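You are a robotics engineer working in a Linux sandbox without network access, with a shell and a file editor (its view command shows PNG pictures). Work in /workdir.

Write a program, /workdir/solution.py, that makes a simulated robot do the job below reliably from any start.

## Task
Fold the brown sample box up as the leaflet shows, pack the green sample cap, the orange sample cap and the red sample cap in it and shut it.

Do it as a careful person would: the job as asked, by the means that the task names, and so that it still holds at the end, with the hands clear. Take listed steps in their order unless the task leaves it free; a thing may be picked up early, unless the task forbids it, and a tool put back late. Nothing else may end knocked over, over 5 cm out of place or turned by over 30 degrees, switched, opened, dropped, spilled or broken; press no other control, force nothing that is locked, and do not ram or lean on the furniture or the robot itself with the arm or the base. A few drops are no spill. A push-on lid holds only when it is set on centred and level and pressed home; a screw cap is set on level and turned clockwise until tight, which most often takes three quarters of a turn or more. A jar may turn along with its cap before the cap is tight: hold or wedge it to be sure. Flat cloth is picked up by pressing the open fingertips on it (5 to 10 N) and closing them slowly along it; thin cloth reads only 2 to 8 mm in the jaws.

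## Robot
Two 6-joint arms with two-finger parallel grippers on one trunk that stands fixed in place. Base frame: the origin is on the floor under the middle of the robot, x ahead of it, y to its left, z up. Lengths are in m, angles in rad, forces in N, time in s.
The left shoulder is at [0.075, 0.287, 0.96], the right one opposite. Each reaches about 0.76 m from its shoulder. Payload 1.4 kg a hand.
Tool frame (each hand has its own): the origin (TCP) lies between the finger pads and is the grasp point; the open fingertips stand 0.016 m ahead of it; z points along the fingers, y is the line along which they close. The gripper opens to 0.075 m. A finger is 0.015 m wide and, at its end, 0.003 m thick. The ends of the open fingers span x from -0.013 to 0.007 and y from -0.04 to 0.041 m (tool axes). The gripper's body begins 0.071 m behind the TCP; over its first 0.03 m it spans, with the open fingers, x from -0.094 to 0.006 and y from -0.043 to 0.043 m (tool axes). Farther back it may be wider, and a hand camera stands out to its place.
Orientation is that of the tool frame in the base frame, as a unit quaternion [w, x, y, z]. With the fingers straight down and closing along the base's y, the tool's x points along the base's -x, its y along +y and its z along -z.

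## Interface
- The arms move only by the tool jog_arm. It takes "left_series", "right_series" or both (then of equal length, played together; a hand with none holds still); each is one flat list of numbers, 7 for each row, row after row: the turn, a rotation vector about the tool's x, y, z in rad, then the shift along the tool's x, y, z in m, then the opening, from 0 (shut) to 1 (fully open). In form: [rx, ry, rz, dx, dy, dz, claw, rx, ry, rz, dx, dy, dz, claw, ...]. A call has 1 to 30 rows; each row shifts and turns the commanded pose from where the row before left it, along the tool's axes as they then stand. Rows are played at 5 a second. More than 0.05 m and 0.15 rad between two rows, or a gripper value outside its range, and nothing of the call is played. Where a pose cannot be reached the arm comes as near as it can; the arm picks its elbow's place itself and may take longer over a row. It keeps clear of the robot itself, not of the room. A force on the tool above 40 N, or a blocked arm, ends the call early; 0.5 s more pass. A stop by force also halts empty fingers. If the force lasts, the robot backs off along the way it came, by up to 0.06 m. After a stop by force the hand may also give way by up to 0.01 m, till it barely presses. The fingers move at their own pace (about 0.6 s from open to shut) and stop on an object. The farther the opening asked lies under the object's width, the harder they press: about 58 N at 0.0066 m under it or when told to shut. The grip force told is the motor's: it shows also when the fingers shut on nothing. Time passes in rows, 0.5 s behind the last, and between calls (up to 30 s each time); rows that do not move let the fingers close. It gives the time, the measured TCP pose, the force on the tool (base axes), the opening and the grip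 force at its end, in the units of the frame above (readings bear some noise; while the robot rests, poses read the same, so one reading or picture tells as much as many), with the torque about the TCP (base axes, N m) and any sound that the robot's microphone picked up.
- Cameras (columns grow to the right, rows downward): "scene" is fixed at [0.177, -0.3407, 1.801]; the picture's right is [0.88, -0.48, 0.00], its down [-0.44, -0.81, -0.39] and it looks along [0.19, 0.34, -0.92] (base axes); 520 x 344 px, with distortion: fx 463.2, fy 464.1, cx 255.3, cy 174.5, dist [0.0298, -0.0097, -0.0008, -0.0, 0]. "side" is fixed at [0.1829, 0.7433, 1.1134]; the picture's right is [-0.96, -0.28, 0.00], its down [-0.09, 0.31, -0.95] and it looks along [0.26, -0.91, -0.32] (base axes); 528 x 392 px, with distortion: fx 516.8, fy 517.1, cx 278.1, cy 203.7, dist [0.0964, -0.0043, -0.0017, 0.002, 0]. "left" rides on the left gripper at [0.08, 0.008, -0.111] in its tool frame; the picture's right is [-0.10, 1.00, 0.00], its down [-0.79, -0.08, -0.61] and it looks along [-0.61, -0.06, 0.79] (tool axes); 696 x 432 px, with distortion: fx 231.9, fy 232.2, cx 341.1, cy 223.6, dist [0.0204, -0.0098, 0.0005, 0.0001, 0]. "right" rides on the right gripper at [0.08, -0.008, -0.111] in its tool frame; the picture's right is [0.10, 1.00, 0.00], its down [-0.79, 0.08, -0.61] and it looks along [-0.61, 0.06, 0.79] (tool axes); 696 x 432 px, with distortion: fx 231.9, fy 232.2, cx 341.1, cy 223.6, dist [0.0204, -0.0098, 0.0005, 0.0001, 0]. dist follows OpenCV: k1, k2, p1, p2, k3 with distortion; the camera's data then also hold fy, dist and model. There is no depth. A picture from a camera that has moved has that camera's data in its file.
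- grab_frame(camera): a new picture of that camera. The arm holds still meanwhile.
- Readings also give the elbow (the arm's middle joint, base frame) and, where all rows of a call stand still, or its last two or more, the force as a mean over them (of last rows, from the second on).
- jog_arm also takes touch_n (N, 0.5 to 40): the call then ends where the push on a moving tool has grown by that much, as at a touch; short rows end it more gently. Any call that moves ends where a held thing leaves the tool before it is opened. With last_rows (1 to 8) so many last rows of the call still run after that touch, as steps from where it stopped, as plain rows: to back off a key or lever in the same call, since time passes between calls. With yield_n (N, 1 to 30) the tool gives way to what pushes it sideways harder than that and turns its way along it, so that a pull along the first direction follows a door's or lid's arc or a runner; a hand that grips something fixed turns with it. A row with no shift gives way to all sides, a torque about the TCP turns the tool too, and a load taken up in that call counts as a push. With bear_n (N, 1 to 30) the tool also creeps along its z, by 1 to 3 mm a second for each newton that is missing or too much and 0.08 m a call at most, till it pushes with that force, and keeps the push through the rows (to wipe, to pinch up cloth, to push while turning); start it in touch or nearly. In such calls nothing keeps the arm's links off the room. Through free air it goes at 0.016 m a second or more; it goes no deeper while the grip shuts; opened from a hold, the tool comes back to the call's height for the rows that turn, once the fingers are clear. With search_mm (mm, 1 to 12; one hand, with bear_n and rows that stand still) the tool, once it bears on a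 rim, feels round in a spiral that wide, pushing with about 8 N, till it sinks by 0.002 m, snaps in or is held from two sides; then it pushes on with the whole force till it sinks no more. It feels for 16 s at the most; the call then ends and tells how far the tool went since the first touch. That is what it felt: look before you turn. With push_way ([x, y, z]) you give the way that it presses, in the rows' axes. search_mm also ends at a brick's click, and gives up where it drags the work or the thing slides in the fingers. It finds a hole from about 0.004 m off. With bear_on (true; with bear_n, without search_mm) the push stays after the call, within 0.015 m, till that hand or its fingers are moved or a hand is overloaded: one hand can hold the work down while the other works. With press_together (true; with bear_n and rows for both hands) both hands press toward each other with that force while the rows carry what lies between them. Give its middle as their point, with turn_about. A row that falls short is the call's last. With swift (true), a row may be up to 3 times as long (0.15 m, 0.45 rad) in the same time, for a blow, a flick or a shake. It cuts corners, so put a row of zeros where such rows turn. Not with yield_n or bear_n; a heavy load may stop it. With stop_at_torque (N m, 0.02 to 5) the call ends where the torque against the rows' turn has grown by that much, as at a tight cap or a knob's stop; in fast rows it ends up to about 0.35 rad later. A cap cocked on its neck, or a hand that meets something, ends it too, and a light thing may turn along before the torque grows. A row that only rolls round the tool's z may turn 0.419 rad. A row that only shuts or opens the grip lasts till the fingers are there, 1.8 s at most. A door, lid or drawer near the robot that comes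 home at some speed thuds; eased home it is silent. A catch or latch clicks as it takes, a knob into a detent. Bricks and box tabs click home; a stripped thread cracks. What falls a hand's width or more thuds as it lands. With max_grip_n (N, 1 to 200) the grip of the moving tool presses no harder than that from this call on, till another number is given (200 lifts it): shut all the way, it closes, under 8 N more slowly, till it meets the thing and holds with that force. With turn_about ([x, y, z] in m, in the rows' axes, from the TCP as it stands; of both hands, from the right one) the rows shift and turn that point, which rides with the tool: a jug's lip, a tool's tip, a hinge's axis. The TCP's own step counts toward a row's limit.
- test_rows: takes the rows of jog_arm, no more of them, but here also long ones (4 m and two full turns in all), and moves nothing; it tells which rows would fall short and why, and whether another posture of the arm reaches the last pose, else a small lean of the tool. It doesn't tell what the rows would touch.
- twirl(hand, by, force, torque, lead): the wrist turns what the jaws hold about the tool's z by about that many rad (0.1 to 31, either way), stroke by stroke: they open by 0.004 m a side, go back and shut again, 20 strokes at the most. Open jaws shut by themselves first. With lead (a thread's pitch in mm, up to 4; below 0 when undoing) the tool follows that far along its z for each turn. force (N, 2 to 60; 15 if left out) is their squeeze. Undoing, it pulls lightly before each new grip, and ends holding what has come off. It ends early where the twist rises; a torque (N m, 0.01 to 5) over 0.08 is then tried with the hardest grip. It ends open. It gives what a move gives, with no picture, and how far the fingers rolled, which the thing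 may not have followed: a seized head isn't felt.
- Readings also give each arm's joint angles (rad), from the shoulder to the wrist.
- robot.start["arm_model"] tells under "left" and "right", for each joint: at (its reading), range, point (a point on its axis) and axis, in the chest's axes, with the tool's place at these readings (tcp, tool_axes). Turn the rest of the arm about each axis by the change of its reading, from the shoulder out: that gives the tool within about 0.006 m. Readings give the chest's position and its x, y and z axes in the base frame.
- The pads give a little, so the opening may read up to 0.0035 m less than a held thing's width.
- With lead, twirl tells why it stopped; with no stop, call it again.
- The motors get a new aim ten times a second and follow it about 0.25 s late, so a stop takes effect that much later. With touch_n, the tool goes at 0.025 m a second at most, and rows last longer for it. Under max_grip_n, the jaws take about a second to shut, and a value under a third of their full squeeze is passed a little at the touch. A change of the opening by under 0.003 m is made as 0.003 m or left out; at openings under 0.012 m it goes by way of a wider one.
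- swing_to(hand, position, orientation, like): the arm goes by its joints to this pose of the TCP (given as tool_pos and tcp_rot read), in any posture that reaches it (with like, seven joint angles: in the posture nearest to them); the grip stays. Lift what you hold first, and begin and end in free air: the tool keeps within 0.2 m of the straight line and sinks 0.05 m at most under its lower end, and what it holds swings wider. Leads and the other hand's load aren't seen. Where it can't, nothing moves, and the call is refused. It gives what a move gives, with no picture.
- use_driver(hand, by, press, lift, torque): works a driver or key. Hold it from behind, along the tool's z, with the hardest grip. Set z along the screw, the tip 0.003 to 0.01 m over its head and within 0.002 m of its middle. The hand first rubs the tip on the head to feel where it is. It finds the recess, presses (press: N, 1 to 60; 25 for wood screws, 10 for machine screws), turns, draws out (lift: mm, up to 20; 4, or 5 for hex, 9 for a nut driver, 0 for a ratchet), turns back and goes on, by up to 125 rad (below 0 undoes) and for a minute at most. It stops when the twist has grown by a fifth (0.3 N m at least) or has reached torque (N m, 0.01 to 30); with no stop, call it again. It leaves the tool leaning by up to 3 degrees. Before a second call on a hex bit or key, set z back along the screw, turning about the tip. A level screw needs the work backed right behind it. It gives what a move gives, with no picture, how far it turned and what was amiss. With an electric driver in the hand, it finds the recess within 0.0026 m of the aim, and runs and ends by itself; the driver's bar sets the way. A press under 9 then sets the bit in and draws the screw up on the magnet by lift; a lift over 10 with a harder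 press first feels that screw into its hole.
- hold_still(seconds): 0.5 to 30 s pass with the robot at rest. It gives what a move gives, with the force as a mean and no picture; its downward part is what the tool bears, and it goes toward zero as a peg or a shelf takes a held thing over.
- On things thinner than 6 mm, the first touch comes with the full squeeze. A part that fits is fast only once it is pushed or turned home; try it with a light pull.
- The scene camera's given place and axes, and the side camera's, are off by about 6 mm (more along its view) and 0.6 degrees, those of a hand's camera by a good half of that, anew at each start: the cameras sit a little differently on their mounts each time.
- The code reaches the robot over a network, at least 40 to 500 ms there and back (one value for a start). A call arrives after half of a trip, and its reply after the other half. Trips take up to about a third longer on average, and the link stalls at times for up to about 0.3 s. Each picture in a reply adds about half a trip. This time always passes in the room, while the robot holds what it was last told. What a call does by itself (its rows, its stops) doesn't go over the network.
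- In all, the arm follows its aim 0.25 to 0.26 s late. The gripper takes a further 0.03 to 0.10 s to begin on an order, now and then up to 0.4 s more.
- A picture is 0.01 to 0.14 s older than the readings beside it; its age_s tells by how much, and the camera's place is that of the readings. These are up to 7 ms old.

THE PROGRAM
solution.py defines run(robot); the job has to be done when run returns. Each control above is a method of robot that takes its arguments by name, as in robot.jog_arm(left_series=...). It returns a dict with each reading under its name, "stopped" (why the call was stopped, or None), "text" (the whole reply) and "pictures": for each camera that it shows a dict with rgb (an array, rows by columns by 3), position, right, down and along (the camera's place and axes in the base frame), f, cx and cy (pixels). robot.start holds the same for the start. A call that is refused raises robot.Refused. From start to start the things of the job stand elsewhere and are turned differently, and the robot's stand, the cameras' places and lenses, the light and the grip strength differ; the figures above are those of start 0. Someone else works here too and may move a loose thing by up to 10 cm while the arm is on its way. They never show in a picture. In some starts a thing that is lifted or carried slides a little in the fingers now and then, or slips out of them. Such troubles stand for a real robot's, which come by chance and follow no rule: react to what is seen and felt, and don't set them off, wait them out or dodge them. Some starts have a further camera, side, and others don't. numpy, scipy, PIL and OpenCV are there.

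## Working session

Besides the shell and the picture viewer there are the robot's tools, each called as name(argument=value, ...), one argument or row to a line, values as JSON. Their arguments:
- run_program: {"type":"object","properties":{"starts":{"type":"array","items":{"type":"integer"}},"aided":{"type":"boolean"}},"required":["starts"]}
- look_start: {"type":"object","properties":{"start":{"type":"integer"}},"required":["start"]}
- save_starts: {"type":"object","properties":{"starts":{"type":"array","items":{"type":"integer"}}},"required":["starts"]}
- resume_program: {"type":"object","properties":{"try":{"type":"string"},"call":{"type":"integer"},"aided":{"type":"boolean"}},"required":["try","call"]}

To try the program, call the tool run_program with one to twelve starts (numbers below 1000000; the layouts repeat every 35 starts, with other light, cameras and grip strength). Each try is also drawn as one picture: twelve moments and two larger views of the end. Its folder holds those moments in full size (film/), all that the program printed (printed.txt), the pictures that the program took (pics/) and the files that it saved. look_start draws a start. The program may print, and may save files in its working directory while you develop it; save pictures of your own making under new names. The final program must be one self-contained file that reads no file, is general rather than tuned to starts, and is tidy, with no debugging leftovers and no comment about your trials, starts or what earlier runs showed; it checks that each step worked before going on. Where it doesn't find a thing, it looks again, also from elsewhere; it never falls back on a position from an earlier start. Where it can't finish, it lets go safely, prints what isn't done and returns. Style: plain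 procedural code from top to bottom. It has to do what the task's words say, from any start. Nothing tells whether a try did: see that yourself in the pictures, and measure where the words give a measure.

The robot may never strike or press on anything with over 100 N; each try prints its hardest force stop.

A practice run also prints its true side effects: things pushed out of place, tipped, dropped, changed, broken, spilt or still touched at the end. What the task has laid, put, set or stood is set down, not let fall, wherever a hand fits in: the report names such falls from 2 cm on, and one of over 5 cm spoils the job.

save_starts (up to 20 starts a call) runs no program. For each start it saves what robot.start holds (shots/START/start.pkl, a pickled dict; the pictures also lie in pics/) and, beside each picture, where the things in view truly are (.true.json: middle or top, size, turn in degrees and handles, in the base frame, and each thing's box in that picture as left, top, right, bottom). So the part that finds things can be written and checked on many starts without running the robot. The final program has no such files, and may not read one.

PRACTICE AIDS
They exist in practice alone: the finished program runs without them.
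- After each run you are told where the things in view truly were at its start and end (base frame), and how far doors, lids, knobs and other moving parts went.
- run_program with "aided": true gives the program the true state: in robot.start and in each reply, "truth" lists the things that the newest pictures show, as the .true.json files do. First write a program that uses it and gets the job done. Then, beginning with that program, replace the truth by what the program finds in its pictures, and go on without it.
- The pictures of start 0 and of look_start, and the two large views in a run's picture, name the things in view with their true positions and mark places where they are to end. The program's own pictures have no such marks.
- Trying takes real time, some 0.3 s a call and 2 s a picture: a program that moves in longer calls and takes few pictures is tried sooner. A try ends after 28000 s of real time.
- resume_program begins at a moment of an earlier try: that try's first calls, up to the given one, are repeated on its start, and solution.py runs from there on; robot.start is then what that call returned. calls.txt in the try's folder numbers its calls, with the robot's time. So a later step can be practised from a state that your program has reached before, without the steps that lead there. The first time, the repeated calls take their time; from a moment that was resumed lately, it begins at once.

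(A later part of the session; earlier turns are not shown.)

```bash
cd /workdir && cat src/d_moves.py
```

```text
# ---------------------------------------------------------------- looking at the box

def box_top():
    return max(solid[:, 2].max() for solid in solids(NOW.box))


def measure(views, guesses, loose, turns, reach):
    """Places the box, scans the loose creases (name -> range) from each guess, and refines the best outcome."""
    outcomes = []
    for guess in guesses:
        box = search(views, {**NOW.box, **guess}, turns, reach)[0]
        box = fit(views, box, dict(x=0.01, y=0.01, yaw=3), (0.001, 0.004), (10, 6)).box
        for name in list(loose) * min(2, len(loose)):
            box[name] = scan(views, box, name, *loose[name])
        outcomes.append((coverage(views, box), box))
    spread = {"x": 0.01, "y": 0.01, "yaw": 3, **dict.fromkeys(PANELS, 0.6), **dict.fromkeys(loose, 6)}
    return fit(views, max(outcomes, key=lambda pair: pair[0])[1], spread, (0.0007, 0.003), (6, 4, 3))


def survey(loose=None, guesses=({},)):
    """Looks at the box with both hands and brings NOW.box up to date. Looks again from higher up if it must."""
    for higher in (0, 0.04, 0.08):
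        middle = spot(30, 0)
        x, y = np.clip(middle[0] - 0.05, 0.3, 0.38), np.clip(middle[1], -0.06, 0.06)
        z = max(TABLE + 0.13, box_top() + 0.05) + higher
        ways = {hand: to(np.array([x, y + s * 0.15, z]), facing(0, 8, -s * 8), 0) for hand, s in SIDE.items()}
        for hand in HANDS:
            rise(hand, z - 0.03)
        for hand in HANDS:
            if SIDE[hand] * (ARM[hand].aim["at"][1] - y) < -0.05:
                travel({hand: ways[hand]})
        travel(ways, hold=4, max_grip_n=FULL_GRIP)
        views = [take_view(hand) for hand in HANDS]
        for turns, reach in (((-5, 0, 5), 0.05), (np.arange(-180, 180, 6), 0.25)):
            result = measure(views, guesses, loose or {}, turns, reach)
            if result.hits > 70 and result.share > 0.7:
                NOW.box = result.box
                return
    raise Trouble("the box can't be made out in the pictures")


# ---------------------------------------------------------------- simple moves

def rise(hand, z):
    """Straight up to a height, or as far toward it as the arm reaches."""
    at, turn = ARM[hand].aim["at"], ARM[hand].aim["turn"]
    for height in np.arange(z, at[2] + 0.01, -0.015):
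        if can_reach(hand, np.append(at[:2], height), turn):
            return go(hand, to(np.append(at[:2], height), push=np.zeros(3)), hold=0)


def come(hand, way, alone=True):
    """Brings a hand to a place over the work. Unless the other hand is holding the box, it makes room."""
    parting = {OTHER[hand]: resting(OTHER[hand])} if alone else {}
    travel({hand: way, **parting}, max_grip_n=FULL_GRIP)


def hover(hand, way, over=0.012, high=0.06, tries=2, alone=True):
    """Comes down to just over a waypoint, and settles there."""
    come(hand, dict(way, at=way["at"] + high * UP), alone)
    go(hand, to(way["at"] + over * UP), step=0.015, hold=3)
    settle(hand, tries)


def press(hand, at, turn, force, alone=True):
    """Holds the card down with the closed fingertips."""
    hover(hand, to(at, turn, 0), high=0.075, tries=1, alone=alone)
    go(hand, to(at), to(push=-force * UP), step=0.005, push_step=2.5)


def lift_off(hand, height=0.075):
    go(hand, to(push=np.zeros(3)), to(ARM[hand].aim["at"] + height * UP), push_step=7, hold=0)


def check_card(hand):
    if not 0.9 < gap(hand) < 6:
        raise Trouble(f"the {hand} hand isn't holding the card")


def take(hand, at, turn, opening=30, alone=True):
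    """Grips standing card by its faces."""
    hover(hand, to(at, turn, opening), over=0.03, tries=1, alone=alone)
    go(hand, to(at), step=0.012, hold=2)
    go(hand, to(gap=0), hold=2, max_grip_n=40)
    check_card(hand)


def leave(hand, opening=30, back=0.05):
    aim = ARM[hand].aim
    go(hand, to(gap=opening), to(), to(aim["at"] - back * aim["turn"][:, 2]), hold=0, max_grip_n=FULL_GRIP)


def leaning(yaw, to_u=0.0, to_v=0.0):
    """Tool axes in the box's frame: looking toward yaw, with the fingers tipped toward u and v."""
    return rot(along(np.radians(to_v), -np.radians(to_u), 0)) @ facing(NOW.box["yaw"] + yaw)


def astride(out, pitch, roll):
    """Tool axes with the jaws across a crease whose panel points to out. The tool looks along the crease, away from
    the robot; pitch tips the fingers that way, and roll outward."""
    axis = along(out[1], -out[0], 0)
    return about(axis, roll) @ facing(np.degrees(np.arctan(axis[1] / axis[0])), pitch)


def finger(out, outer, opening, x):
    """The tip of the finger on the outer (1) or inner (-1) side of a crease, when the jaws stand astride it."""
    return fingertip(x, outer * np.sign(astride(out, 0, 0)[:, 1] @ along(*out, 0)) * opening / 2)


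def first_reachable(hand, options, poses):
    """The first option for which the hand reaches all of poses(option) with room to spare."""
    for option in options:
        if all(can_reach(hand, at, turn) for at, turn in poses(option)):
            return option
    raise Trouble(f"the box lies out of the {hand} hand's reach")


def back_off():
    """Lets go and draws both hands out of the work."""
    for hand in HANDS:
        aim_here(hand)
        aim = ARM[hand].aim
        if aim["at"][2] > TABLE + 0.12 and gap(hand) < 0.9:
            continue
        try:
            if 50 < gap(hand) < 62 and aim["gap"] == 0:
                go(hand, to(np.append(aim["at"][:2], max(TABLE + 0.011, aim["at"][2] - 0.06))), step=0.008)
            leave(hand, min(75, gap(hand) + 20), 0.04)
            rise(hand, TABLE + 0.13)
        except Trouble:
            aim_here(hand)


def achieve(what, done, act, tries, loose=None, guesses=({},)):
    """Acts and looks until the box shows what is wanted."""
    for _ in range(tries):
        if done():
            return
        try:
            act()
        except (Trouble, NOW.robot.Refused) as trouble:
            print(f"{what}: {trouble}")
            back_off()
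        survey(loose, guesses)
    if not done():
        raise Trouble(f"couldn't {what}")


# ---------------------------------------------------------------- shifting the box

def lies_at(x, y, yaw, near=0.014, degrees=5):
    return np.hypot(NOW.box["x"] - x, NOW.box["y"] - y) < near and abs(wrap(NOW.box["yaw"] - yaw)) < degrees


def drag_stroke(goal, pivot):
    """Slides the flat blank under two fingertips: to the pivot, then round it, then to the goal."""
    middle, twist = spot(50, 0, 3), wrap(goal[2] - NOW.box["yaw"])
    end = np.append(goal[:2], middle[2]) + about(UP, goal[2]) @ (0.05, 0, 0)
    if abs(twist) > 30:
        end = np.append(pivot, middle[2])
        twist = 0 if norm(end - middle) > 0.045 else np.clip(twist, -62, 62)
    end, twist = middle + (end - middle) * 1.05, twist * 1.12

    def tip(hand, share):
        return middle + (end - middle) * share + about(UP, twist * (share - 0.5)) @ (0, SIDE[hand] * 0.09, 0)

    def pull(hand, share):
        way = tip(hand, share + 0.01) - tip(hand, share)
        return to(tip(hand, share), push=3.6 * way / max(norm(way), 1e-5) - 9 * UP)

    def turn(hand):
        pitch = np.interp(max(tip(hand, 0)[0], tip(hand, 1)[0]), (0.36, 0.42, 0.56), (-5, 8, 30))
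        return facing(-SIDE[hand] * 15, pitch, -SIDE[hand] * 14)

    travel({hand: to(tip(hand, 0) + 0.04 * UP, turn(hand), 0) for hand in HANDS})
    move({hand: [to(tip(hand, 0) + 0.01 * UP)] for hand in HANDS}, step=0.015, hold=2)
    move({hand: [to(tip(hand, 0)), to(push=-9 * UP)] for hand in HANDS}, step=0.005, push_step=3)
    move({hand: [pull(hand, share) for share in np.linspace(0.1, 1, 10)] for hand in HANDS}, step=0.015)
    move({hand: [to(where(hand)[0], push=np.zeros(3)), to(where(hand)[0] + 0.05 * UP)] for hand in HANDS}, hold=0)
    x, y = (middle + (end - middle) / 1.05 - about(UP, twist / 1.12) @ along(0.05, 0, 0))[:2]
    NOW.box.update(x=x, y=y, yaw=NOW.box["yaw"] + twist / 1.12)


def carry_stroke(goal):
    """Slides the box toward the goal by one of its standing sides, as far as one grip allows."""
    start = np.array([NOW.box[key] for key in POSE])
    change = np.array([goal[0] - start[0], goal[1] - start[1], wrap(goal[2] - start[2])])

    def pose(share, side, heading, pitch):
        x, y, yaw = start + change * share
        return np.array([x, y, TABLE + 0.022]) + about(UP, yaw) @ (0, side * 0.102, 0), facing(yaw + heading, pitch)

    sides = [s for name, s in SIDE.items() if abs(NOW.box[name + " side"] - 90) < 15]
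    options = [(-10 * share + pitch / 20 - 3 * SIDE[hand] * pose(share / 2, s, 0, 0)[0][1], hand, share, s, heading, pitch)
               for hand in HANDS for s in sides for heading in (0, 180) for pitch in (0, 12) for share in (1, 0.6, 0.3)]
    for _, hand, share, *grip in sorted(options):
        path = [pose(part, *grip) for part in np.linspace(0, share, 9)]
        if all(can_reach(hand, at + lift * UP, turn) for at, turn in path for lift in (0, 0.06)):
            take(hand, *path[0])
            go(hand, *[to(at + 0.002 * UP, turn) for at, turn in path[1:]], hold=2)
            NOW.box.update(zip(POSE, start + change * share))
            leave(hand)
            return
    raise Trouble("no side of the box can be gripped")


def bring(goal):
    achieve("bring the box into place", lambda: lies_at(*goal), lambda: carry_stroke(goal), 4)


# ---------------------------------------------------------------- creasing

KEPT = 0.585  # the share of a fold that stays when the card is let go


def pinch(hand, crease, out, length):
    """Starts a flat crease: one finger holds the card down behind it, the other catches the edge and rolls it up."""
    at = spot(*(np.array(crease) - (66 - length) * np.array(out)), 3)
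    pitch = first_reachable(hand, range(0, 16, 2), lambda p: [(at + along(*out, 0) * 0.03, astride(out, p, 32))])
    x = 1 if pitch < 8 else 5
    hover(hand, to(at, astride(out, pitch, -4.2), 72, point=finger(out, -1, 75, x)))
    go(hand, to(at), to(push=-16 * UP), step=0.005, push_step=3)
    go(hand, to(gap=40, point=finger(out, -1, 66, x)), hold=2, max_grip_n=10)
    go(hand, to(turn=astride(out, pitch, 32), point=finger(out, -1, 50, x)), turn_step=0.09, hold=0)
    go(hand, to(gap=75, point=finger(out, -1, 75, x)), to(push=np.zeros(3)), to(at + 0.01 * UP),
       to(at + 0.05 * UP, astride(out, pitch, 5)), push_step=10, hold=0, max_grip_n=FULL_GRIP)


def fork(hand, crease, out, length, depth, pitch, alone=True):
    """Slides one finger under a raised panel, to depth from its crease, and closes the other on it."""
    def place(far, z):
        return spot(*(np.array(crease) + far * np.array(out)), z)

    way = to(place(length + 8, 4.5), astride(out, pitch, -62), 30, point=finger(out, 1, 30, 5))
    hover(hand, way, over=0.0025, high=0.055, alone=alone)
    go(hand, to(place(length + 2, 4.5)), to(place(depth, 4.5)), step=0.006, hold=2)
    go(hand, to(point=finger(out, 1, 16, 5)), to(gap=0, point=finger(out, 1, -8, 5)), hold=2, max_grip_n=50)
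    use(hand, fingertip(5))
    check_card(hand)


def fold(hand, crease, out, length, top, slide):
    """Folds a panel over to top degrees and eases it back. The box slides along to keep the arm in reach."""
    def pose(angle, pitch, slid):
        far = 19 * cos(angle) + slid
        return spot(*(np.array(crease) + far * np.array(out)), 3 + 19 * sin(angle)), astride(out, pitch, angle - 90)

    def over(pitch):
        return [pose(angle, pitch, slide * (angle - 28) / (top - 28)) for angle in np.linspace(38, top, 8)]

    pitch = first_reachable(hand, range(8, 36, 2), over)
    fork(hand, crease, out, length, 21, pitch)
    go(hand, *[to(*step) for step in over(pitch)], hold=2)
    wait(8)
    go(hand, *[to(*pose(top * (KEPT + (1 - KEPT) * share), pitch, slide * share)) for share in np.linspace(1, 0, 5)])
    leave(hand)


def start_crease(hand, names, crease, out, length, elsewhere):
    """Pinches until the panel stands far enough off the table for a finger."""
    shifts = iter((0, 0, 1, 0.5, -0.5, 0, 1, -0.5, 0.5, 0))

    def act():
        pinch(hand, np.array(crease) + next(shifts) * np.array(elsewhere), out, length)

    achieve("lift the " + names[0], lambda: sum(NOW.box[name] for name in names) >= 17, act, 10,
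            dict.fromkeys(names[:1], (0, 44)))


def stand_up(hand, name, crease, out, length, top=152, slide=0):
    """Folds a panel to top degrees, so that it springs back to where it is wanted."""
    def act():
        start_crease(hand, [name], crease, out, length, 20 * np.abs(out[::-1]))
        fold(hand, crease, out, length, top, slide)
        NOW.box[name] = top * KEPT

    ears = {child: (-30, 20) for child, panel in PANELS.items() if panel[0] == name}
    achieve("fold the " + name, lambda: NOW.box[name] > top * KEPT - 12, act, 3, {name: (0, 110), **ears})
```

```bash
cd /workdir && cat src/e_caps.py src/z_run.py src/dbg.py exp/f1.py
```

```text
# ---------------------------------------------------------------- handling the caps

# x, y, z in the tool frame and radius: the open fingertips, the gripper's body, the wrist and the camera
HAND_BALLS = np.array([(-5, -39, 6, 8), (-5, 39, 6, 8), (-70, -25, -90, 24), (-70, 25, -90, 24), (-15, -25, -90, 24),
                       (-15, 25, -90, 24), (-44, 0, -166, 42), (88, 0, -111, 34)]) / 1000
GRIP_HEIGHT = TABLE + 0.009


def distances(marked):
    """For each cell of GRID, how far it is to the nearest marked one."""
    return distance_transform_edt(marked == 0) * CELL if marked.any() else np.ones(marked.shape)


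def footprint(pieces):
    return paint(GRID.shape[:2], [cell(piece) for piece in pieces])


def table_edges():
    """The x of the table's near edge, the x where the free table ends ahead, and the y of its right edge."""
    far = 0.4 + min(room((0.4, y), (1, 0)) for y in (-0.1, 0, 0.1))
    return 0.4 - room((0.4, 0), (-1, 0)), far, -room((0.4, 0), (0, -1))


def obstacles(colour):
    """What stands around a cap, as name -> (top, distance map)."""
    near, _, right = table_edges()
    x, y = np.moveaxis(GRID, -1, 0)
    tops = [(solid[:, 2].max() - TABLE, solid) for solid in solids(NOW.box)]
    caps = [np.linalg.norm(GRID - place, axis=-1) - CAP_RADIUS for other, place in NOW.caps.items() if other != colour]
    return {"leaflets": (TABLE + 0.27, distances(~NOW.free & (x > near + 0.08) & (y > right + 0.05))),
            "trunk": (0.842, distances((x < 0.154) & (np.abs(y) < 0.373))),
            "walls": (TABLE + 0.046, distances(footprint([solid for top, solid in tops if top > 0.012]))),
            "lid": (box_top(), distances(footprint([solid for top, solid in tops if top > 0.055]))),
            "caps": (TABLE + CAP_HEIGHT, np.min(caps + [np.ones(x.shape)], axis=0))}


def crowding(around, path):
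    """A cost that grows as the hand, along a path, comes within 2 cm of what stands around."""
    balls = np.array([at + (HAND_BALLS[:, :3] - fingertip()) @ turn.T for at, turn in path])
    gaps = [np.maximum(sample(far, cell(balls)), balls[..., 2] - top) - HAND_BALLS[:, 3] for top, far in around.values()]
    return (np.maximum(0, 1 - np.array(gaps) / 0.02) ** 2).sum()


def plan_carry(colour, goal, end_yaw=None):
    """The hand and the path that carry a cap low and level to its goal with the most room."""
    start, around = NOW.caps[colour], obstacles(colour)
    elbowed = np.array([min(start[0], goal[0]), max(tuple(start), tuple(goal))[1]])
    options = []
    for detour, corner in enumerate(((start + goal) / 2, elbowed)):
        track = np.vstack([np.linspace(start, corner, 9), np.linspace(corner, goal, 9)[1:]])
        lifts = np.interp(sample(around["walls"][1], cell(track)), (0.055, 0.085), (0.054, 0.034))
        places = np.column_stack([np.vstack([start, track, goal]), GRIP_HEIGHT + np.r_[0, lifts, 0.002]])
        for pitch in (0, 10, 20, 30):
            for yaw in range(-90, 91, 15):
                yaws = np.interp(range(len(places)), (3, 15), (yaw, yaw if end_yaw is None else end_yaw))
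                path = [(at, facing(heading, pitch)) for at, heading in zip(places, yaws)]
                options.append((crowding(around, path) + 0.1 * detour + pitch / 100 + abs(yaw) / 1000, path))
    for _, path in sorted(options, key=lambda option: option[0]):
        for hand in HANDS[::1 if start[1] + goal[1] > 0 else -1]:
            if all(can_reach(hand, *step) for step in [(at + 0.08 * UP, turn) for at, turn in (path[0], path[-1])] + path):
                return hand, path
    raise Trouble(f"the {colour} cap is out of reach")


def locate(colour):
    """Looks for a cap from several places over the table."""
    for x, y in ((0.29, 0.29), (0.36, 0.12), (0.22, 0.42)):
        for hand in HANDS:
            rise(hand, box_top() + 0.04)
        z = max(TABLE + 0.17, box_top() + 0.05)
        travel({hand: to(np.array([x, y * SIDE[hand], z]), facing(0), 75) for hand in HANDS}, hold=3)
        place = find_cap([take_view(camera) for camera in ("scene", *HANDS)], colour)
        if place is not None:
            NOW.caps[colour] = place
            return
    raise Trouble(f"the {colour} cap isn't to be seen")


def check_cap(hand):
    if not 50 < gap(hand) < 62:
        raise Trouble(f"the {hand} hand isn't holding the cap")


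def carry_cap(colour, goal, end_yaw):
    hand, path = plan_carry(colour, goal, end_yaw)
    at, turn = path[0]
    come(hand, to(at + 0.08 * UP, turn, 75))
    go(hand, to(at + 0.07 * UP), hold=4)
    seen = find_cap([take_view(hand)], colour)
    if seen is None or norm(seen - at[:2]) > 0.025:
        raise Trouble("it isn't where it was")
    at = np.append(seen, at[2])
    go(hand, to(at + 0.026 * UP), step=0.015, hold=2)
    settle(hand, tries=1)
    go(hand, to(at), step=0.008, hold=2)
    if where(hand)[0][2] > at[2] + 0.006:
        raise Trouble("the fingers don't get down beside it")
    go(hand, to(gap=0), hold=3, max_grip_n=15)
    check_cap(hand)
    go(hand, to(np.append(seen, path[1][0][2])), *[to(*step) for step in path[2:-1]], hold=2)
    check_cap(hand)
    settle(hand, tries=1)
    go(hand, to(path[-1][0]), step=0.008, hold=2)
    check_cap(hand)
    if where(hand)[0][2] > GRIP_HEIGHT + 0.009:
        raise Trouble("it doesn't get down to its place")
    NOW.caps[colour] = where(hand)[0][:2]
    go(hand, to(gap=66), to(), to(path[-1][0] + 0.04 * UP), to(path[-1][0] + 0.08 * UP), hold=0, max_grip_n=FULL_GRIP)


def move_cap(colour, goal, end_yaw=None):
    """Sets a cap down at a goal; finds it anew if it has been moved or has slipped."""
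    for _ in range(6):
        try:
            return carry_cap(colour, goal, end_yaw)
        except (Trouble, NOW.robot.Refused) as trouble:
            print(f"{colour} cap: {trouble}")
            back_off()
        locate(colour)
    raise Trouble(f"couldn't move the {colour} cap")


def working_area(route):
    """The distance of each cell from where the box, and the hands lying low beside it, will pass."""
    pieces = []
    poses = [[NOW.box[key] for key in POSE]] + [NOW.places[name] for name in route]
    for a, b in zip(poses, poses[1:]):
        for share in np.linspace(0, 1, 12):
            pose = np.add(a, share * np.array([b[0] - a[0], b[1] - a[1], wrap(b[2] - a[2])]))
            pieces += solids({**NOW.box, **dict(zip(POSE, pose))})
    for name, (x, y, yaw) in zip(route, poses[1:]):
        pieces += [flat([x, y]) + flat(zone) / 1000 @ about(UP, yaw).T for zone in LOW_ZONES.get(name, [])]
    return distances(footprint(pieces))


def reach_map(hand):
    return np.linalg.norm(GRID - shoulder(hand)[:2], axis=-1)


def best_place(colour, worth):
    """The cell of most worth among those where a cap stands safely and can be taken up again."""
    around, reach = obstacles(colour), np.minimum(*map(reach_map, HANDS))
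    fits = ((distances(~NOW.free) > 0.045) & (around["caps"][1] > 0.055) & (around["walls"][1] > 0.05)
            & (reach > 0.17) & (reach < 0.56) & (around["trunk"][1] > 0.075))
    worth = worth + 0.2 * np.minimum(around["leaflets"][1], 0.13)
    return GRID.reshape(-1, 2)[np.where(fits, worth, -np.inf).argmax()]


def clear_way(route):
    """Parks the caps away from where the box will be worked on."""
    leeway = np.minimum(working_area(route), 0.07)
    for colour in CAPS * 2:
        place = NOW.caps[colour]
        reach = reach_map("left" if place[1] > 0 else "right")
        goal = best_place(colour, leeway - 0.02 * np.linalg.norm(GRID - place, axis=-1) - 0.1 * np.maximum(reach, 0.42)
                          - (GRID[..., 1] * place[1] < 0))
        present, better = sample(leeway, cell(np.array([place, goal])))
        if present < min(0.045, better - 0.012):
            move_cap(colour, goal)


def begin(robot):
    NOW.robot, NOW.reply = robot, robot.start
    for hand, arm in ARM.items():
        arm.error, arm.friction = np.zeros(17), np.array([JOINT_FRICTION, JOINT_FRICTION])
        arm.aim = dict(gap=gap(hand), point=fingertip())
        rebase(hand)
        aim_here(hand)


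def run(robot):
    begin(robot)
    for done, (_, step) in enumerate(STEPS):
        try:
            step()
        except (Trouble, robot.Refused) as trouble:
            print(f"Stopped: {trouble}. Not done: {', '.join(name for name, _ in STEPS[done:])}.")
            back_off()
            return
    rest(*HANDS)
    print("The box is folded, packed and shut.")

# ======================= development hooks (never in the final file)
import sys, pickle, time, traceback, copy, os
np.set_printoptions(precision=4, suppress=True, linewidth=250)
OUT=open('out.txt','w')
def P(*a): print(*a,file=OUT,flush=True)
NAMES={'left side':'left side','right side':'right side','left front ear':'left front ear','right front ear':'right front ear','left back ear':'left back ear','right back ear':'right back ear','front wall':'front','wall top':'top','inner wall':'inner','back wall':'back','lid':'lid','lid flap':'flap','left lid wing':'left wing','right lid wing':'right wing'}
SH={'left side':'LS','right side':'RS','left front ear':'LFE','right front ear':'RFE','left back ear':'LBE','right back ear':'RBE','front':'FW','top':'WT','inner':'IW','back':'BW','lid':'lid','flap':'LF','left wing':'LW','right wing':'RW'}
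PIV={'front wall':(-66.7,0),'back wall':(66.6,0),'left side':(0,101.5),'right side':(0,-101.5)}
DB=SimpleNamespace(truth={},calls=0,n=0,t0=time.time(),off=np.zeros(3),last='',save=True,base='')
def truth_of(T):
    A=[];Bb=[];d={}
    for t in T:
        n=t['name'][17:]
        if t['name']=='brown sample box': A.append((0,0));Bb.append(t['centre'][:2]); d['z']=t['centre'][2]*1e3-741; d['tilt']=t['tilt']
        if n in PIV: A.append(PIV[n]);Bb.append(t['pivot'][:2])
        if n in NAMES and 'now' in t: d[NAMES[n]]=t['now']
    if len(A)>1:
        A=np.array(A)/1e3;Bb=np.array(Bb); a=A-A.mean(0);b=Bb-Bb.mean(0)
        y=np.degrees(np.arctan2((a[:,0]*b[:,1]-a[:,1]*b[:,0]).sum(),(a*b).sum())); c=Bb.mean(0)-about(UP,y)[:2,:2]@A.mean(0); d.update(x=c[0],y=c[1],yaw=y)
    caps=[t['centre'] for t in T if t['name']=='sample cap']
    if caps: d['caps']=caps
    return d
class Spy:
    def __init__(s,r): s.r=r; s.start=r.start; s.Refused=r.Refused
    def __getattr__(s,k):
        f=getattr(s.r,k)
        def g(**kw):
            r=f(**kw); DB.calls+=1; DB.prev=dict(DB.truth); DB.truth.update(truth_of(r.get('truth',[])))
            extra=[l for l in r['text'].split('\n') if l.strip() and not l.startswith(('left_','right_','t:','chest','left joints','right joints','stops so far'))]
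            if (extra or r['stopped']) and k!='grab_frame': P('  !!',r['t'],[e[:200] for e in extra])
            return r
        return g
def angles(d,ref=None,tol=1.5): return ' '.join(f'{SH[n]}{d[n]:.0f}' for n in SH if n in d and abs(d[n]-(ref or {}).get(n,0))>tol)
def caller():
    f=sys._getframe(2)
    while f.f_code.co_name in ('play','move','go','travel','servo','settle','_play','<lambda>'): f=f.f_back
    return f'{f.f_code.co_name}:{f.f_lineno-f.f_code.co_firstlineno}'
def true_in_box():
    T=DB.truth
    if not NOW.box or 'x' not in T: return ''
    p=in_box(np.array([T['x']+DB.off[0],T['y']+DB.off[1],0])); return f" box[{p[0]:.0f} {p[1]:.0f} {wrap(T['yaw']+DB.off[2]-NOW.box['yaw']):.1f}]"+(f" z{T['z']:.0f} tilt{T['tilt']}" if T.get('tilt') or T.get('z',0)>1.5 else '')
_play=play
def play(targets,**kw):
    try: _play(targets,**kw)
    finally:
        s=f"{caller():16s} t{NOW.reply['t']:.0f}"; v=lambda a: '['+' '.join(f'{x:.0f}' for x in a)+']'
        for h in targets:
            p=where(h)[0]; F=np.array(NOW.reply.get(h+'_mean force',NOW.reply[h+'_force']))
            if NOW.box: s+=f" {h[0]}{v(in_box(p))} e{v(in_box(p)-in_box(ARM[h].aim['at']))} w{gap(h):.0f} F{v(about(UP,-NOW.box['yaw'])@F)}"
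        P(s,angles(DB.truth,NOW.box)+true_in_box())
_take_view=take_view
def take_view(c):
    v=_take_view(c); DB.n+=1; v.n=DB.n
    if DB.save:
        os.makedirs('views',exist_ok=True)
        pickle.dump(dict({k:x for k,x in vars(v).items() if k not in('logs','warmth','card','light')},truth=dict(DB.truth),box=copy.deepcopy(NOW.box),t=NOW.reply['t'],off=DB.off),open(f'views/{DB.n:03d}.pkl','wb'))
    return v
_sight_blank=sight_blank
def sight_blank(view,box):
    ok=_sight_blank(view,box); P('sight',view.camera,ok,np.round((view.seen[0]-view.pose[0])*1e3,1),np.round(np.degrees(rotvec(view.seen[1]@view.pose[1].T)),2),np.round(view.apexes.ravel(),1)); return ok
_fit_arms=fit_arms
def fit_arms(views,box):
    t=time.time(); r=_fit_arms(views,box); T=DB.truth
    if 'x' in T: DB.off=np.array([NOW.box['x']-T['x'],NOW.box['y']-T['y'],wrap(NOW.box['yaw']-T['yaw'])])
    P('fit_arms',len(views),round(r,2),'off',np.round(DB.off*[1e3,1e3,1],1),f'{time.time()-t:.1f}s')
    if len(views)>9:
        for h in HANDS: e=ARM[h].error; P('  ',h,np.round(np.degrees(e[:6]),1),np.round(e[6:9]*1e3,1),np.round(np.degrees(e[9:11]),1),np.round(e[11:14]*1e3,1),np.round(np.degrees(e[14:]),2))
        tr=rot(np.radians(NOW.box['yaw']-box['yaw'])*UP); E=[]
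        for v in views:
            p=flat([NOW.box['x'],NOW.box['y']])+tr@(v.seen[0]-flat([box['x'],box['y']])); w=rotvec(tr@v.seen[1]@v.pose[1].T); tcp=true_pose(v.camera,v.q,ARM[v.camera].error)[0]
            E.append(np.r_[(p-v.pose[0]+np.cross(w,tcp-p))*1e3,np.degrees(w)])
        P('   rms at tcp',np.round(np.sqrt(np.mean(np.square(E),0)),2),'max',np.round(np.abs(E).max(0),2))
    return r
def run(robot):
    begin(Spy(robot)); DB.truth=truth_of(robot.start.get('truth',[])); P('abs path',os.path.exists('/workdir/NOTES.md'),os.getcwd())
    try:
        V=calibrate()
        pickle.dump(([{k:x for k,x in vars(v).items() if k not in('logs','warmth','card','light')} for v in V],NOW.box,DB.truth),open('cal.pkl','wb'))
    except Exception: P(traceback.format_exc())
    P('real',time.time()-DB.t0)
```

```bash
cd /workdir && cat src/f_steps.py
```

```text
# ---------------------------------------------------------------- the steps

FRONTWARD, LIDWARD = (-1, 0), (1, 0)
# Where a hand lies low on the table beside the box, for each of the box's working places
LOW_ZONES = {"left side": [rectangle(-70, 130, -270, 0), rectangle(-155, 262, -200, 0)],
             "right side": [rectangle(-70, 130, 0, 270), rectangle(-155, 262, 0, 200)],
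             "left wing": [rectangle(75, 275, -255, 0)], "right wing": [rectangle(75, 275, 0, 255)],
             "front": [rectangle(-285, 0, -80, 110)], "lid": [rectangle(0, 390, -100, 110)]}
ROUTE = ("right side", "left side", "right side", "front", "left wing", "right wing", "lid")
SLOTS = ((-11, 59), (24, 0), (-11, -59))


def set_up():
    """Calibrates, finds the table and the caps, and chooses where the box is to lie for each step."""
    views = calibrate()
    map_table(views[1:])
    for colour in CAPS:
        NOW.caps[colour] = find_cap(views, colour)
        if NOW.caps[colour] is None:
            locate(colour)
    near, far, right = table_edges()
    left = min(room((x, 0), (0, 1)) for x in (0.36, 0.4, 0.44, 0.48))
    y = np.clip(right + 0.35, -0.05, 0.06)
    NOW.places = {"pivot": (np.clip(min(near + 0.15, far - 0.255), 0.33, 0.43), y / 2),
                  "front": (np.clip(near + 0.19, 0.34, 0.42), y, 98),
                  "lid": (max(0.345, near + 0.13), min(y, 0), 98)}
    for hand, s in SIDE.items():
        shift = np.clip(0.325 - left, 0, 0.03) if hand == "left" else 0
        NOW.places[hand + " side"] = np.clip(far - 0.2, 0.395, 0.41), -s * 0.035 - shift, 180 - s * 14
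        NOW.places[hand + " wing"] = np.clip(far - 0.135, 0.44, 0.46) - shift, -s * 0.07 - shift, 180 - s * 30


def fold_sides():
    """The blank is turned lid toward the robot, so that each hand has the other-named side next to it."""
    clear_way(ROUTE)
    for hand in HANDS[::-1]:
        goal = NOW.places[hand + " side"]
        if hand == "right":
            achieve("turn the blank round", lambda: lies_at(*goal), lambda: drag_stroke(goal, NOW.places["pivot"]), 14)
        bring(goal)
        out = (0, -SIDE[hand])
        stand_up(hand, OTHER[hand] + " side", (20, out[1] * 101.5), out, 41, slide=70)


def fold_ear(hand, name):
    """Grips an ear from above and twists it in, while the other hand holds the base down."""
    side, end = SIDE[OTHER[hand]], PANELS[name][2][0]
    hinge = np.array([end * 63.2, side * (101.5 + 22.5 * cos(NOW.box[OTHER[hand] + " side"]))])

    def pose(angle):
        way = np.array([end * cos(angle), -side * sin(angle)])
        return spot(*hinge + 33 * way, 24), facing(NOW.box["yaw"] + np.degrees(np.arctan2(*way[::-1])), max(0, 10 - angle / 9))

    start = first_reachable(hand, np.arange(max(0, NOW.box[name]), 120, 3), lambda angle: [pose(angle)])
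    press(OTHER[hand], spot(0, -side * 60, 3), leaning(180, -5, side * 27), 8)
    take(hand, pose((start + NOW.box[name]) / 2)[0], pose(start)[1], 40, alone=False)
    go(hand, *[to(*pose(angle)) for angle in np.linspace(start + 10, 147, 9)], turn_step=0.14, hold=2)
    wait(8)
    go(hand, *[to(*pose(angle)) for angle in np.linspace(147, 87, 4)], turn_step=0.14)
    leave(hand)
    lift_off(OTHER[hand])
    NOW.box[name] = 87


def fold_ears():
    for hand in HANDS[::-1]:
        for name in (OTHER[hand] + " front ear", OTHER[hand] + " back ear"):
            bring(NOW.places[OTHER[hand] + " side"])
            achieve("fold the " + name, lambda: NOW.box[name] > 70, lambda: fold_ear(hand, name), 3, {name: (-30, 100)})


def on_front(front, top, far, off=0.0, v=0.0):
    """A place on the straight inner wall: far from its crease, and off its outer face."""
    angle = front + top
    return spot(-66.7 - 41 * cos(front) - (6.8 + far) * cos(angle) - off * sin(angle), v,
                1.5 + 41 * sin(front) + (6.8 + far) * sin(angle) - off * cos(angle))


def hold_for_front():
    press("left", spot(25, -25, 3), leaning(-110, -38, -8), 16)


def raise_front():
    """Takes the inner wall and lifts the whole front by it, pulling inward so that the base crease takes the bend."""
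    def way(front, force):
        top = 20 - front / 10
        return to(on_front(front, top, 15, v=12), astride(FRONTWARD, 18, front + top - 90),
                  push=force * along(sin(front), 0, cos(front)))

    start_crease("right", ["top", "inner"], (-111, 10), FRONTWARD, 43.5, (0, 20))
    hold_for_front()
    fork("right", (-66.7, 12), FRONTWARD, 88, 66, 18, alone=False)
    go("right", *[way(front, 3.5) for front in np.linspace(12, 93, 8)], hold=2)
    wait(6)
    go("right", *[way(front, 0) for front in np.linspace(90, 55, 4)])
    leave("right", back=0.045)
    lift_off("left")
    NOW.box.update(front=52, top=16)


def roll_front():
    """One finger rolls the inner wall over and down; the jaws squeeze both walls together and press the tabs home."""
    def way(at, lean, opening, push=None):
        return to(at, astride(FRONTWARD, 12, -lean), opening, push, finger(FRONTWARD, -1, opening + 3, 5))

    def over(front, top, lean, opening, force, off=3):
        return way(on_front(front, top, 27, off), lean, opening, force * along(sin(front + top), 0, cos(front + top)))

    def inside(z, opening, lean=0):
        return way(spot(opening - 66.7, 0, z), lean, opening)

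    hold_for_front()
    front, top = NOW.box["front"], NOW.box["top"] + NOW.box["inner"]
    if top < 70:
        first = over(front, top, 50, 45, 0, off=14)
        come("right", dict(first, at=first["at"] + along(-0.02, 0, 0.04)), alone=False)
        go("right", first, hold=2)
        go("right", over(front + 3, top + 4, 50, 45, 0), over(72, top + 6, 48, 45, 1.5), over(90, top + 9, 45, 45, 3),
           over(90, 60, 38, 45, 4.5), over(90, 75, 30, 42, 5), over(90, 90, 22, 40, 4), step=0.01, hold=0)
    else:
        hover("right", way(spot(-70, 0, 52), 35, 43), over=0, alone=False)
        go("right", way(spot(-50, 0, 54), 30, 43, along(2, 0, 0)), way(spot(-31, 0, 48), 24, 41, along(2, 0, -1)), step=0.01)
    servo("right", [inside(36, 35, 12), inside(28, 33, 4), inside(21, 31), inside(16, 29), inside(15, 27)], 14, step=0.008)
    go("right", *[inside(14, opening) for opening in (23, 19, 15, 10)], step=0.008)
    go("right", to(gap=0))
    go("right", to(), max_grip_n=12)
    for force in (12, 20, 26, 32):
        go("right", to(push=-force * UP), push_step=3, hold=2)
        if "click" in NOW.sounds:
            break
    go("right", to(push=np.zeros(3)), hold=0)
    leave("right", 35, 0.06)
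    press("right", spot(-62, 0, 45), astride(FRONTWARD, 12, 0), 22, alone=False)
    lift_off("right")
    lift_off("left")


def fold_front():
    clear_way(ROUTE[3:])
    bring(NOW.places["front"])
    achieve("raise the front wall", lambda: NOW.box["front"] > 35, raise_front, 3, {"front": (0, 90), "top": (0, 60)})
    achieve("roll the front wall over and lock it", lambda: NOW.box["front"] > 82, roll_front, 5,
            {"front": (30, 94), "top": (0, 92)},
            ({}, dict(front=89, top=88, inner=92), dict(front=52, top=54, inner=63)))


def fold_wings():
    """The wings and the flap are creased while the lid still lies on the table, which bears it."""
    for hand in HANDS:
        bring(NOW.places[hand + " wing"])
        out = (0, -SIDE[hand])
        stand_up(hand, OTHER[hand] + " wing", (170, out[1] * 97), out, 32.5, slide=45)
    bring(NOW.places["lid"])
    stand_up("left", "flap", (230.5, -5), LIDWARD, 32, top=100)


def on_lid(back, lid, far, off=0.0, v=0.0):
    """A place on the lid: far from its crease, and off its inner face."""
    angle = back + lid
    return spot(66.6 + 41 * cos(back) + far * cos(angle) - off * sin(angle), v,
                1.5 + 41 * sin(back) + far * sin(angle) + off * cos(angle))


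def lift_lid():
    """Lifts the lid off the table by the near wing, close to the back wall so that its crease takes the bend."""
    def way(back):
        return to(on_lid(back, 0, 45, 13, 97), facing(NOW.box["yaw"] + 180, 42 - 0.86 * back))

    press("right", spot(8, -35, 3), leaning(-90, 33), 15)
    take("left", way(0)["at"], way(0)["turn"], alone=False)
    servo("left", [way(back) for back in np.linspace(12, 50, 4)], 6)
    wait(6)
    go("left", *[dict(way(back), push=np.zeros(3)) for back in (40, 30, 20)])
    leave("left")
    lift_off("right")
    NOW.box["back"] = 22


def behind_lid(back, lid, opening=0, force=None):
    """The left hand against the lid's outside. With the jaws open, the second finger backs the back wall."""
    angle = back + lid
    lean = np.interp(angle, (30, 90, 108, 147, 153, 168, 180), (62, 48, 40, 33, 33, 26, 22))
    push = None if force is None else force * along(-sin(angle), 0, cos(angle))
    return to(on_lid(back, lid, np.interp(angle, (20, 75), (90, 62)), -1.5), astride(LIDWARD, max(2, 10 - angle / 11), -lean),
              opening, push, finger(LIDWARD, -1, opening + 3, 4))


def push_lid_upright():
    """Pushes the back wall up from behind the lid, while the right hand holds the front wall down."""
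    back, lid = NOW.box["back"], NOW.box["lid"]
    press("right", spot(-62.5, 0, 44), leaning(-90, 35, -10), 15)
    go("right", to(push=along(2.5, 0, -15)))
    first = behind_lid(back - 14, lid)
    come("left", dict(first, at=first["at"] + along(0.06, 0, 0.08)), alone=False)
    go("left", to(first["at"] + along(0.05, 0, 0.007)), first, step=0.015)
    go("left", *[behind_lid(angle, max(lid, 0), force=1) for angle in np.linspace(back, 90, 6)], step=0.015)


def draw_back(hand, u):
    aim = ARM[hand].aim
    go(hand, to(aim["at"] + along(u / 1000, 0, 0.02), push=np.zeros(3)), hold=0)


def raise_lid():
    if NOW.box["back"] + NOW.box["lid"] < 15:
        return lift_lid()
    push_lid_upright()
    go("left", behind_lid(90, 4, force=1.5))
    wait(8)
    go("left", *[behind_lid(angle, 0, force=0) for angle in (80, 65, 50, 35)], step=0.015)
    draw_back("left", 70)
    lift_off("right")
    NOW.box["back"] = 52


def fold_back():
    """Caps on the lid's side are first brought round to the front, while the way over the box is still open."""
    ahead = (GRID - spot(0, 0)[:2]) @ along(1, 0, 0)[:2]
    for colour in CAPS:
        if in_box(flat(NOW.caps[colour]))[0] > 30:
            move_cap(colour, best_place(colour, -np.maximum(*map(reach_map, HANDS)) - (ahead > -0.03)))
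    survey()
    achieve("raise the back wall", lambda: NOW.box["back"] > 40, raise_lid, 5, {"back": (0, 90), "lid": (-10, 50)})


def is_packed(view, colour, slot):
    seen = GRID[from_above(view, cap_colours(view)[colour], CAP_HEIGHT) > 0.5]
    places = np.array([in_box(flat(place))[:2] for place in seen]).reshape(-1, 2)
    return (np.linalg.norm(places - slot, axis=1) < 34).sum() > 120


def pack():
    """The farther off a cap stands, the more the fingers lean to take it, and the farther off is its slot."""
    loose = sorted(CAPS, key=lambda colour: norm(NOW.caps[colour] - shoulder("right")[:2]))
    slots = dict(zip(loose, SLOTS))
    for _ in range(3):
        for colour in loose:
            move_cap(colour, spot(*slots[colour])[:2], wrap(NOW.box["yaw"] - 90))
            survey()
        travel({"right": to(spot(0, -10, 110), facing(NOW.box["yaw"] - 90, 12), 75), "left": resting("left")}, hold=4)
        view = take_view("right")
        loose = [colour for colour in CAPS if not is_packed(view, colour, slots[colour])]
        if not loose:
            return
        for colour in loose:
            locate(colour)
    raise Trouble("the caps don't all lie in the box")


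def close_lid():
    """The left hand lowers the lid; a right fingertip bends the flap in and leads it down behind the front wall."""
    push_lid_upright()
    lid = max(NOW.box["lid"], 2)
    go("left", behind_lid(90, lid, 72, 1.5), hold=3)
    servo("left", [behind_lid(90, angle, 72) for angle in np.linspace(lid, 57, 5)[1:]], 4.5, step=0.012)
    go("right", to(push=np.zeros(3)), to(spot(-115, 0, 75)), to(spot(-90, 0, 105), astride(FRONTWARD, 12, -48)), hold=0)
    servo("left", [behind_lid(90, 63, 72)] * 2, 4.5, step=0.012)
    go("right", to(spot(-70, 0, 99)), hold=3)
    settle("right", tries=1)
    go("right", to(spot(-62, 0, 90)), to(spot(-54, 0, 83), push=along(2.5, 0, -1)), to(spot(-48, 0, 78), push=along(3.5, 0, 0)),
       step=0.005, hold=2)
    for lid, u, z in ((69, -48, 68), (74, -49, 58), (79, -51, 49)):
        move({"left": [behind_lid(90, lid, 72, 4.5)], "right": [to(spot(u, 0, z))]}, step=0.005)
    move({"left": [behind_lid(90, 84, 72, 8)], "right": [to(spot(-72, 0, 58), push=np.zeros(3))]}, step=0.008, hold=2)
    draw_back("right", -40)
    go("left", behind_lid(90, 90, 72, 10), step=0.008, push_step=2.5)
    wait(8)
    go("left", to(push=np.zeros(3)), to(ARM["left"].aim["at"] + along(0.004, 0, 0.01)), hold=2)
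    go("left", to(ARM["left"].aim["at"] + along(0.02, 0, 0.07)), hold=0)


def shut():
    bring(NOW.places["lid"])
    achieve("shut the lid", lambda: NOW.box["back"] > 80 and NOW.box["back"] + NOW.box["lid"] > 173, close_lid, 5,
            {"back": (30, 94), "lid": (-10, 100)}, ({}, dict(back=88, lid=94, flap=84), dict(back=55, lid=55, flap=57)))


STEPS = (("finding the things", set_up), ("the sides", fold_sides), ("the ears", fold_ears),
         ("the front wall", fold_front), ("the wings and the flap", fold_wings), ("the back wall", fold_back),
         ("packing the caps", pack), ("shutting the lid", shut))
```

```bash
cd /workdir; cat ld.py; cat callat.sh; ls runs | tail -5; ls runs/059*; nproc
```

```text
import glob,sys,pickle,os
src=''.join(open(f).read() for f in sorted(glob.glob('/workdir/src/[a-z]_*.py')))
exec(src); np.set_printoptions(precision=4, suppress=True, linewidth=250)
def mkview(d): return classify(SimpleNamespace(**d))
def overlay(v,box,pose=None,k=2):
    im=cv2.resize(v.rgb[:,:,::-1],None,fx=k,fy=k,interpolation=cv2.INTER_CUBIC).copy(); pose=pose or v.pose
    m=match_edges(v,box,pose,3)
    for s in solids(box):
        px=project(v,s,pose); n=len(px)//2
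        cv2.polylines(im,[np.int32((px[:n]+.5)*k*8-4)],True,(255,0,0),1,cv2.LINE_AA,shift=3)
    for p in m.pixels: cv2.circle(im,tuple(np.int32((p+.5)*k*8-4)),8,(0,0,255),-1,shift=3)
    return im
#!/bin/bash
# last call of run $1 (number) that ends at or before time $2
awk -v t=$2 '$2+0<=t+0.5{l=$0}END{print l}' runs/$(printf %03d $1)_*/calls.txt
058_start7
059_start1
059_start12
059_start29
059_start7
runs/059_start1:
cal.pkl
calls.txt
film
film.png
out.txt
pics
printed.txt
solution.py
views

runs/059_start12:
cal.pkl
calls.txt
film
film.png
out.txt
pics
printed.txt
solution.py
views

runs/059_start29:
cal.pkl
calls.txt
film
film.png
out.txt
pics
printed.txt
solution.py
views

runs/059_start7:
cal.pkl
calls.txt
film
film.png
out.txt
pics
printed.txt
solution.py
views
2
```

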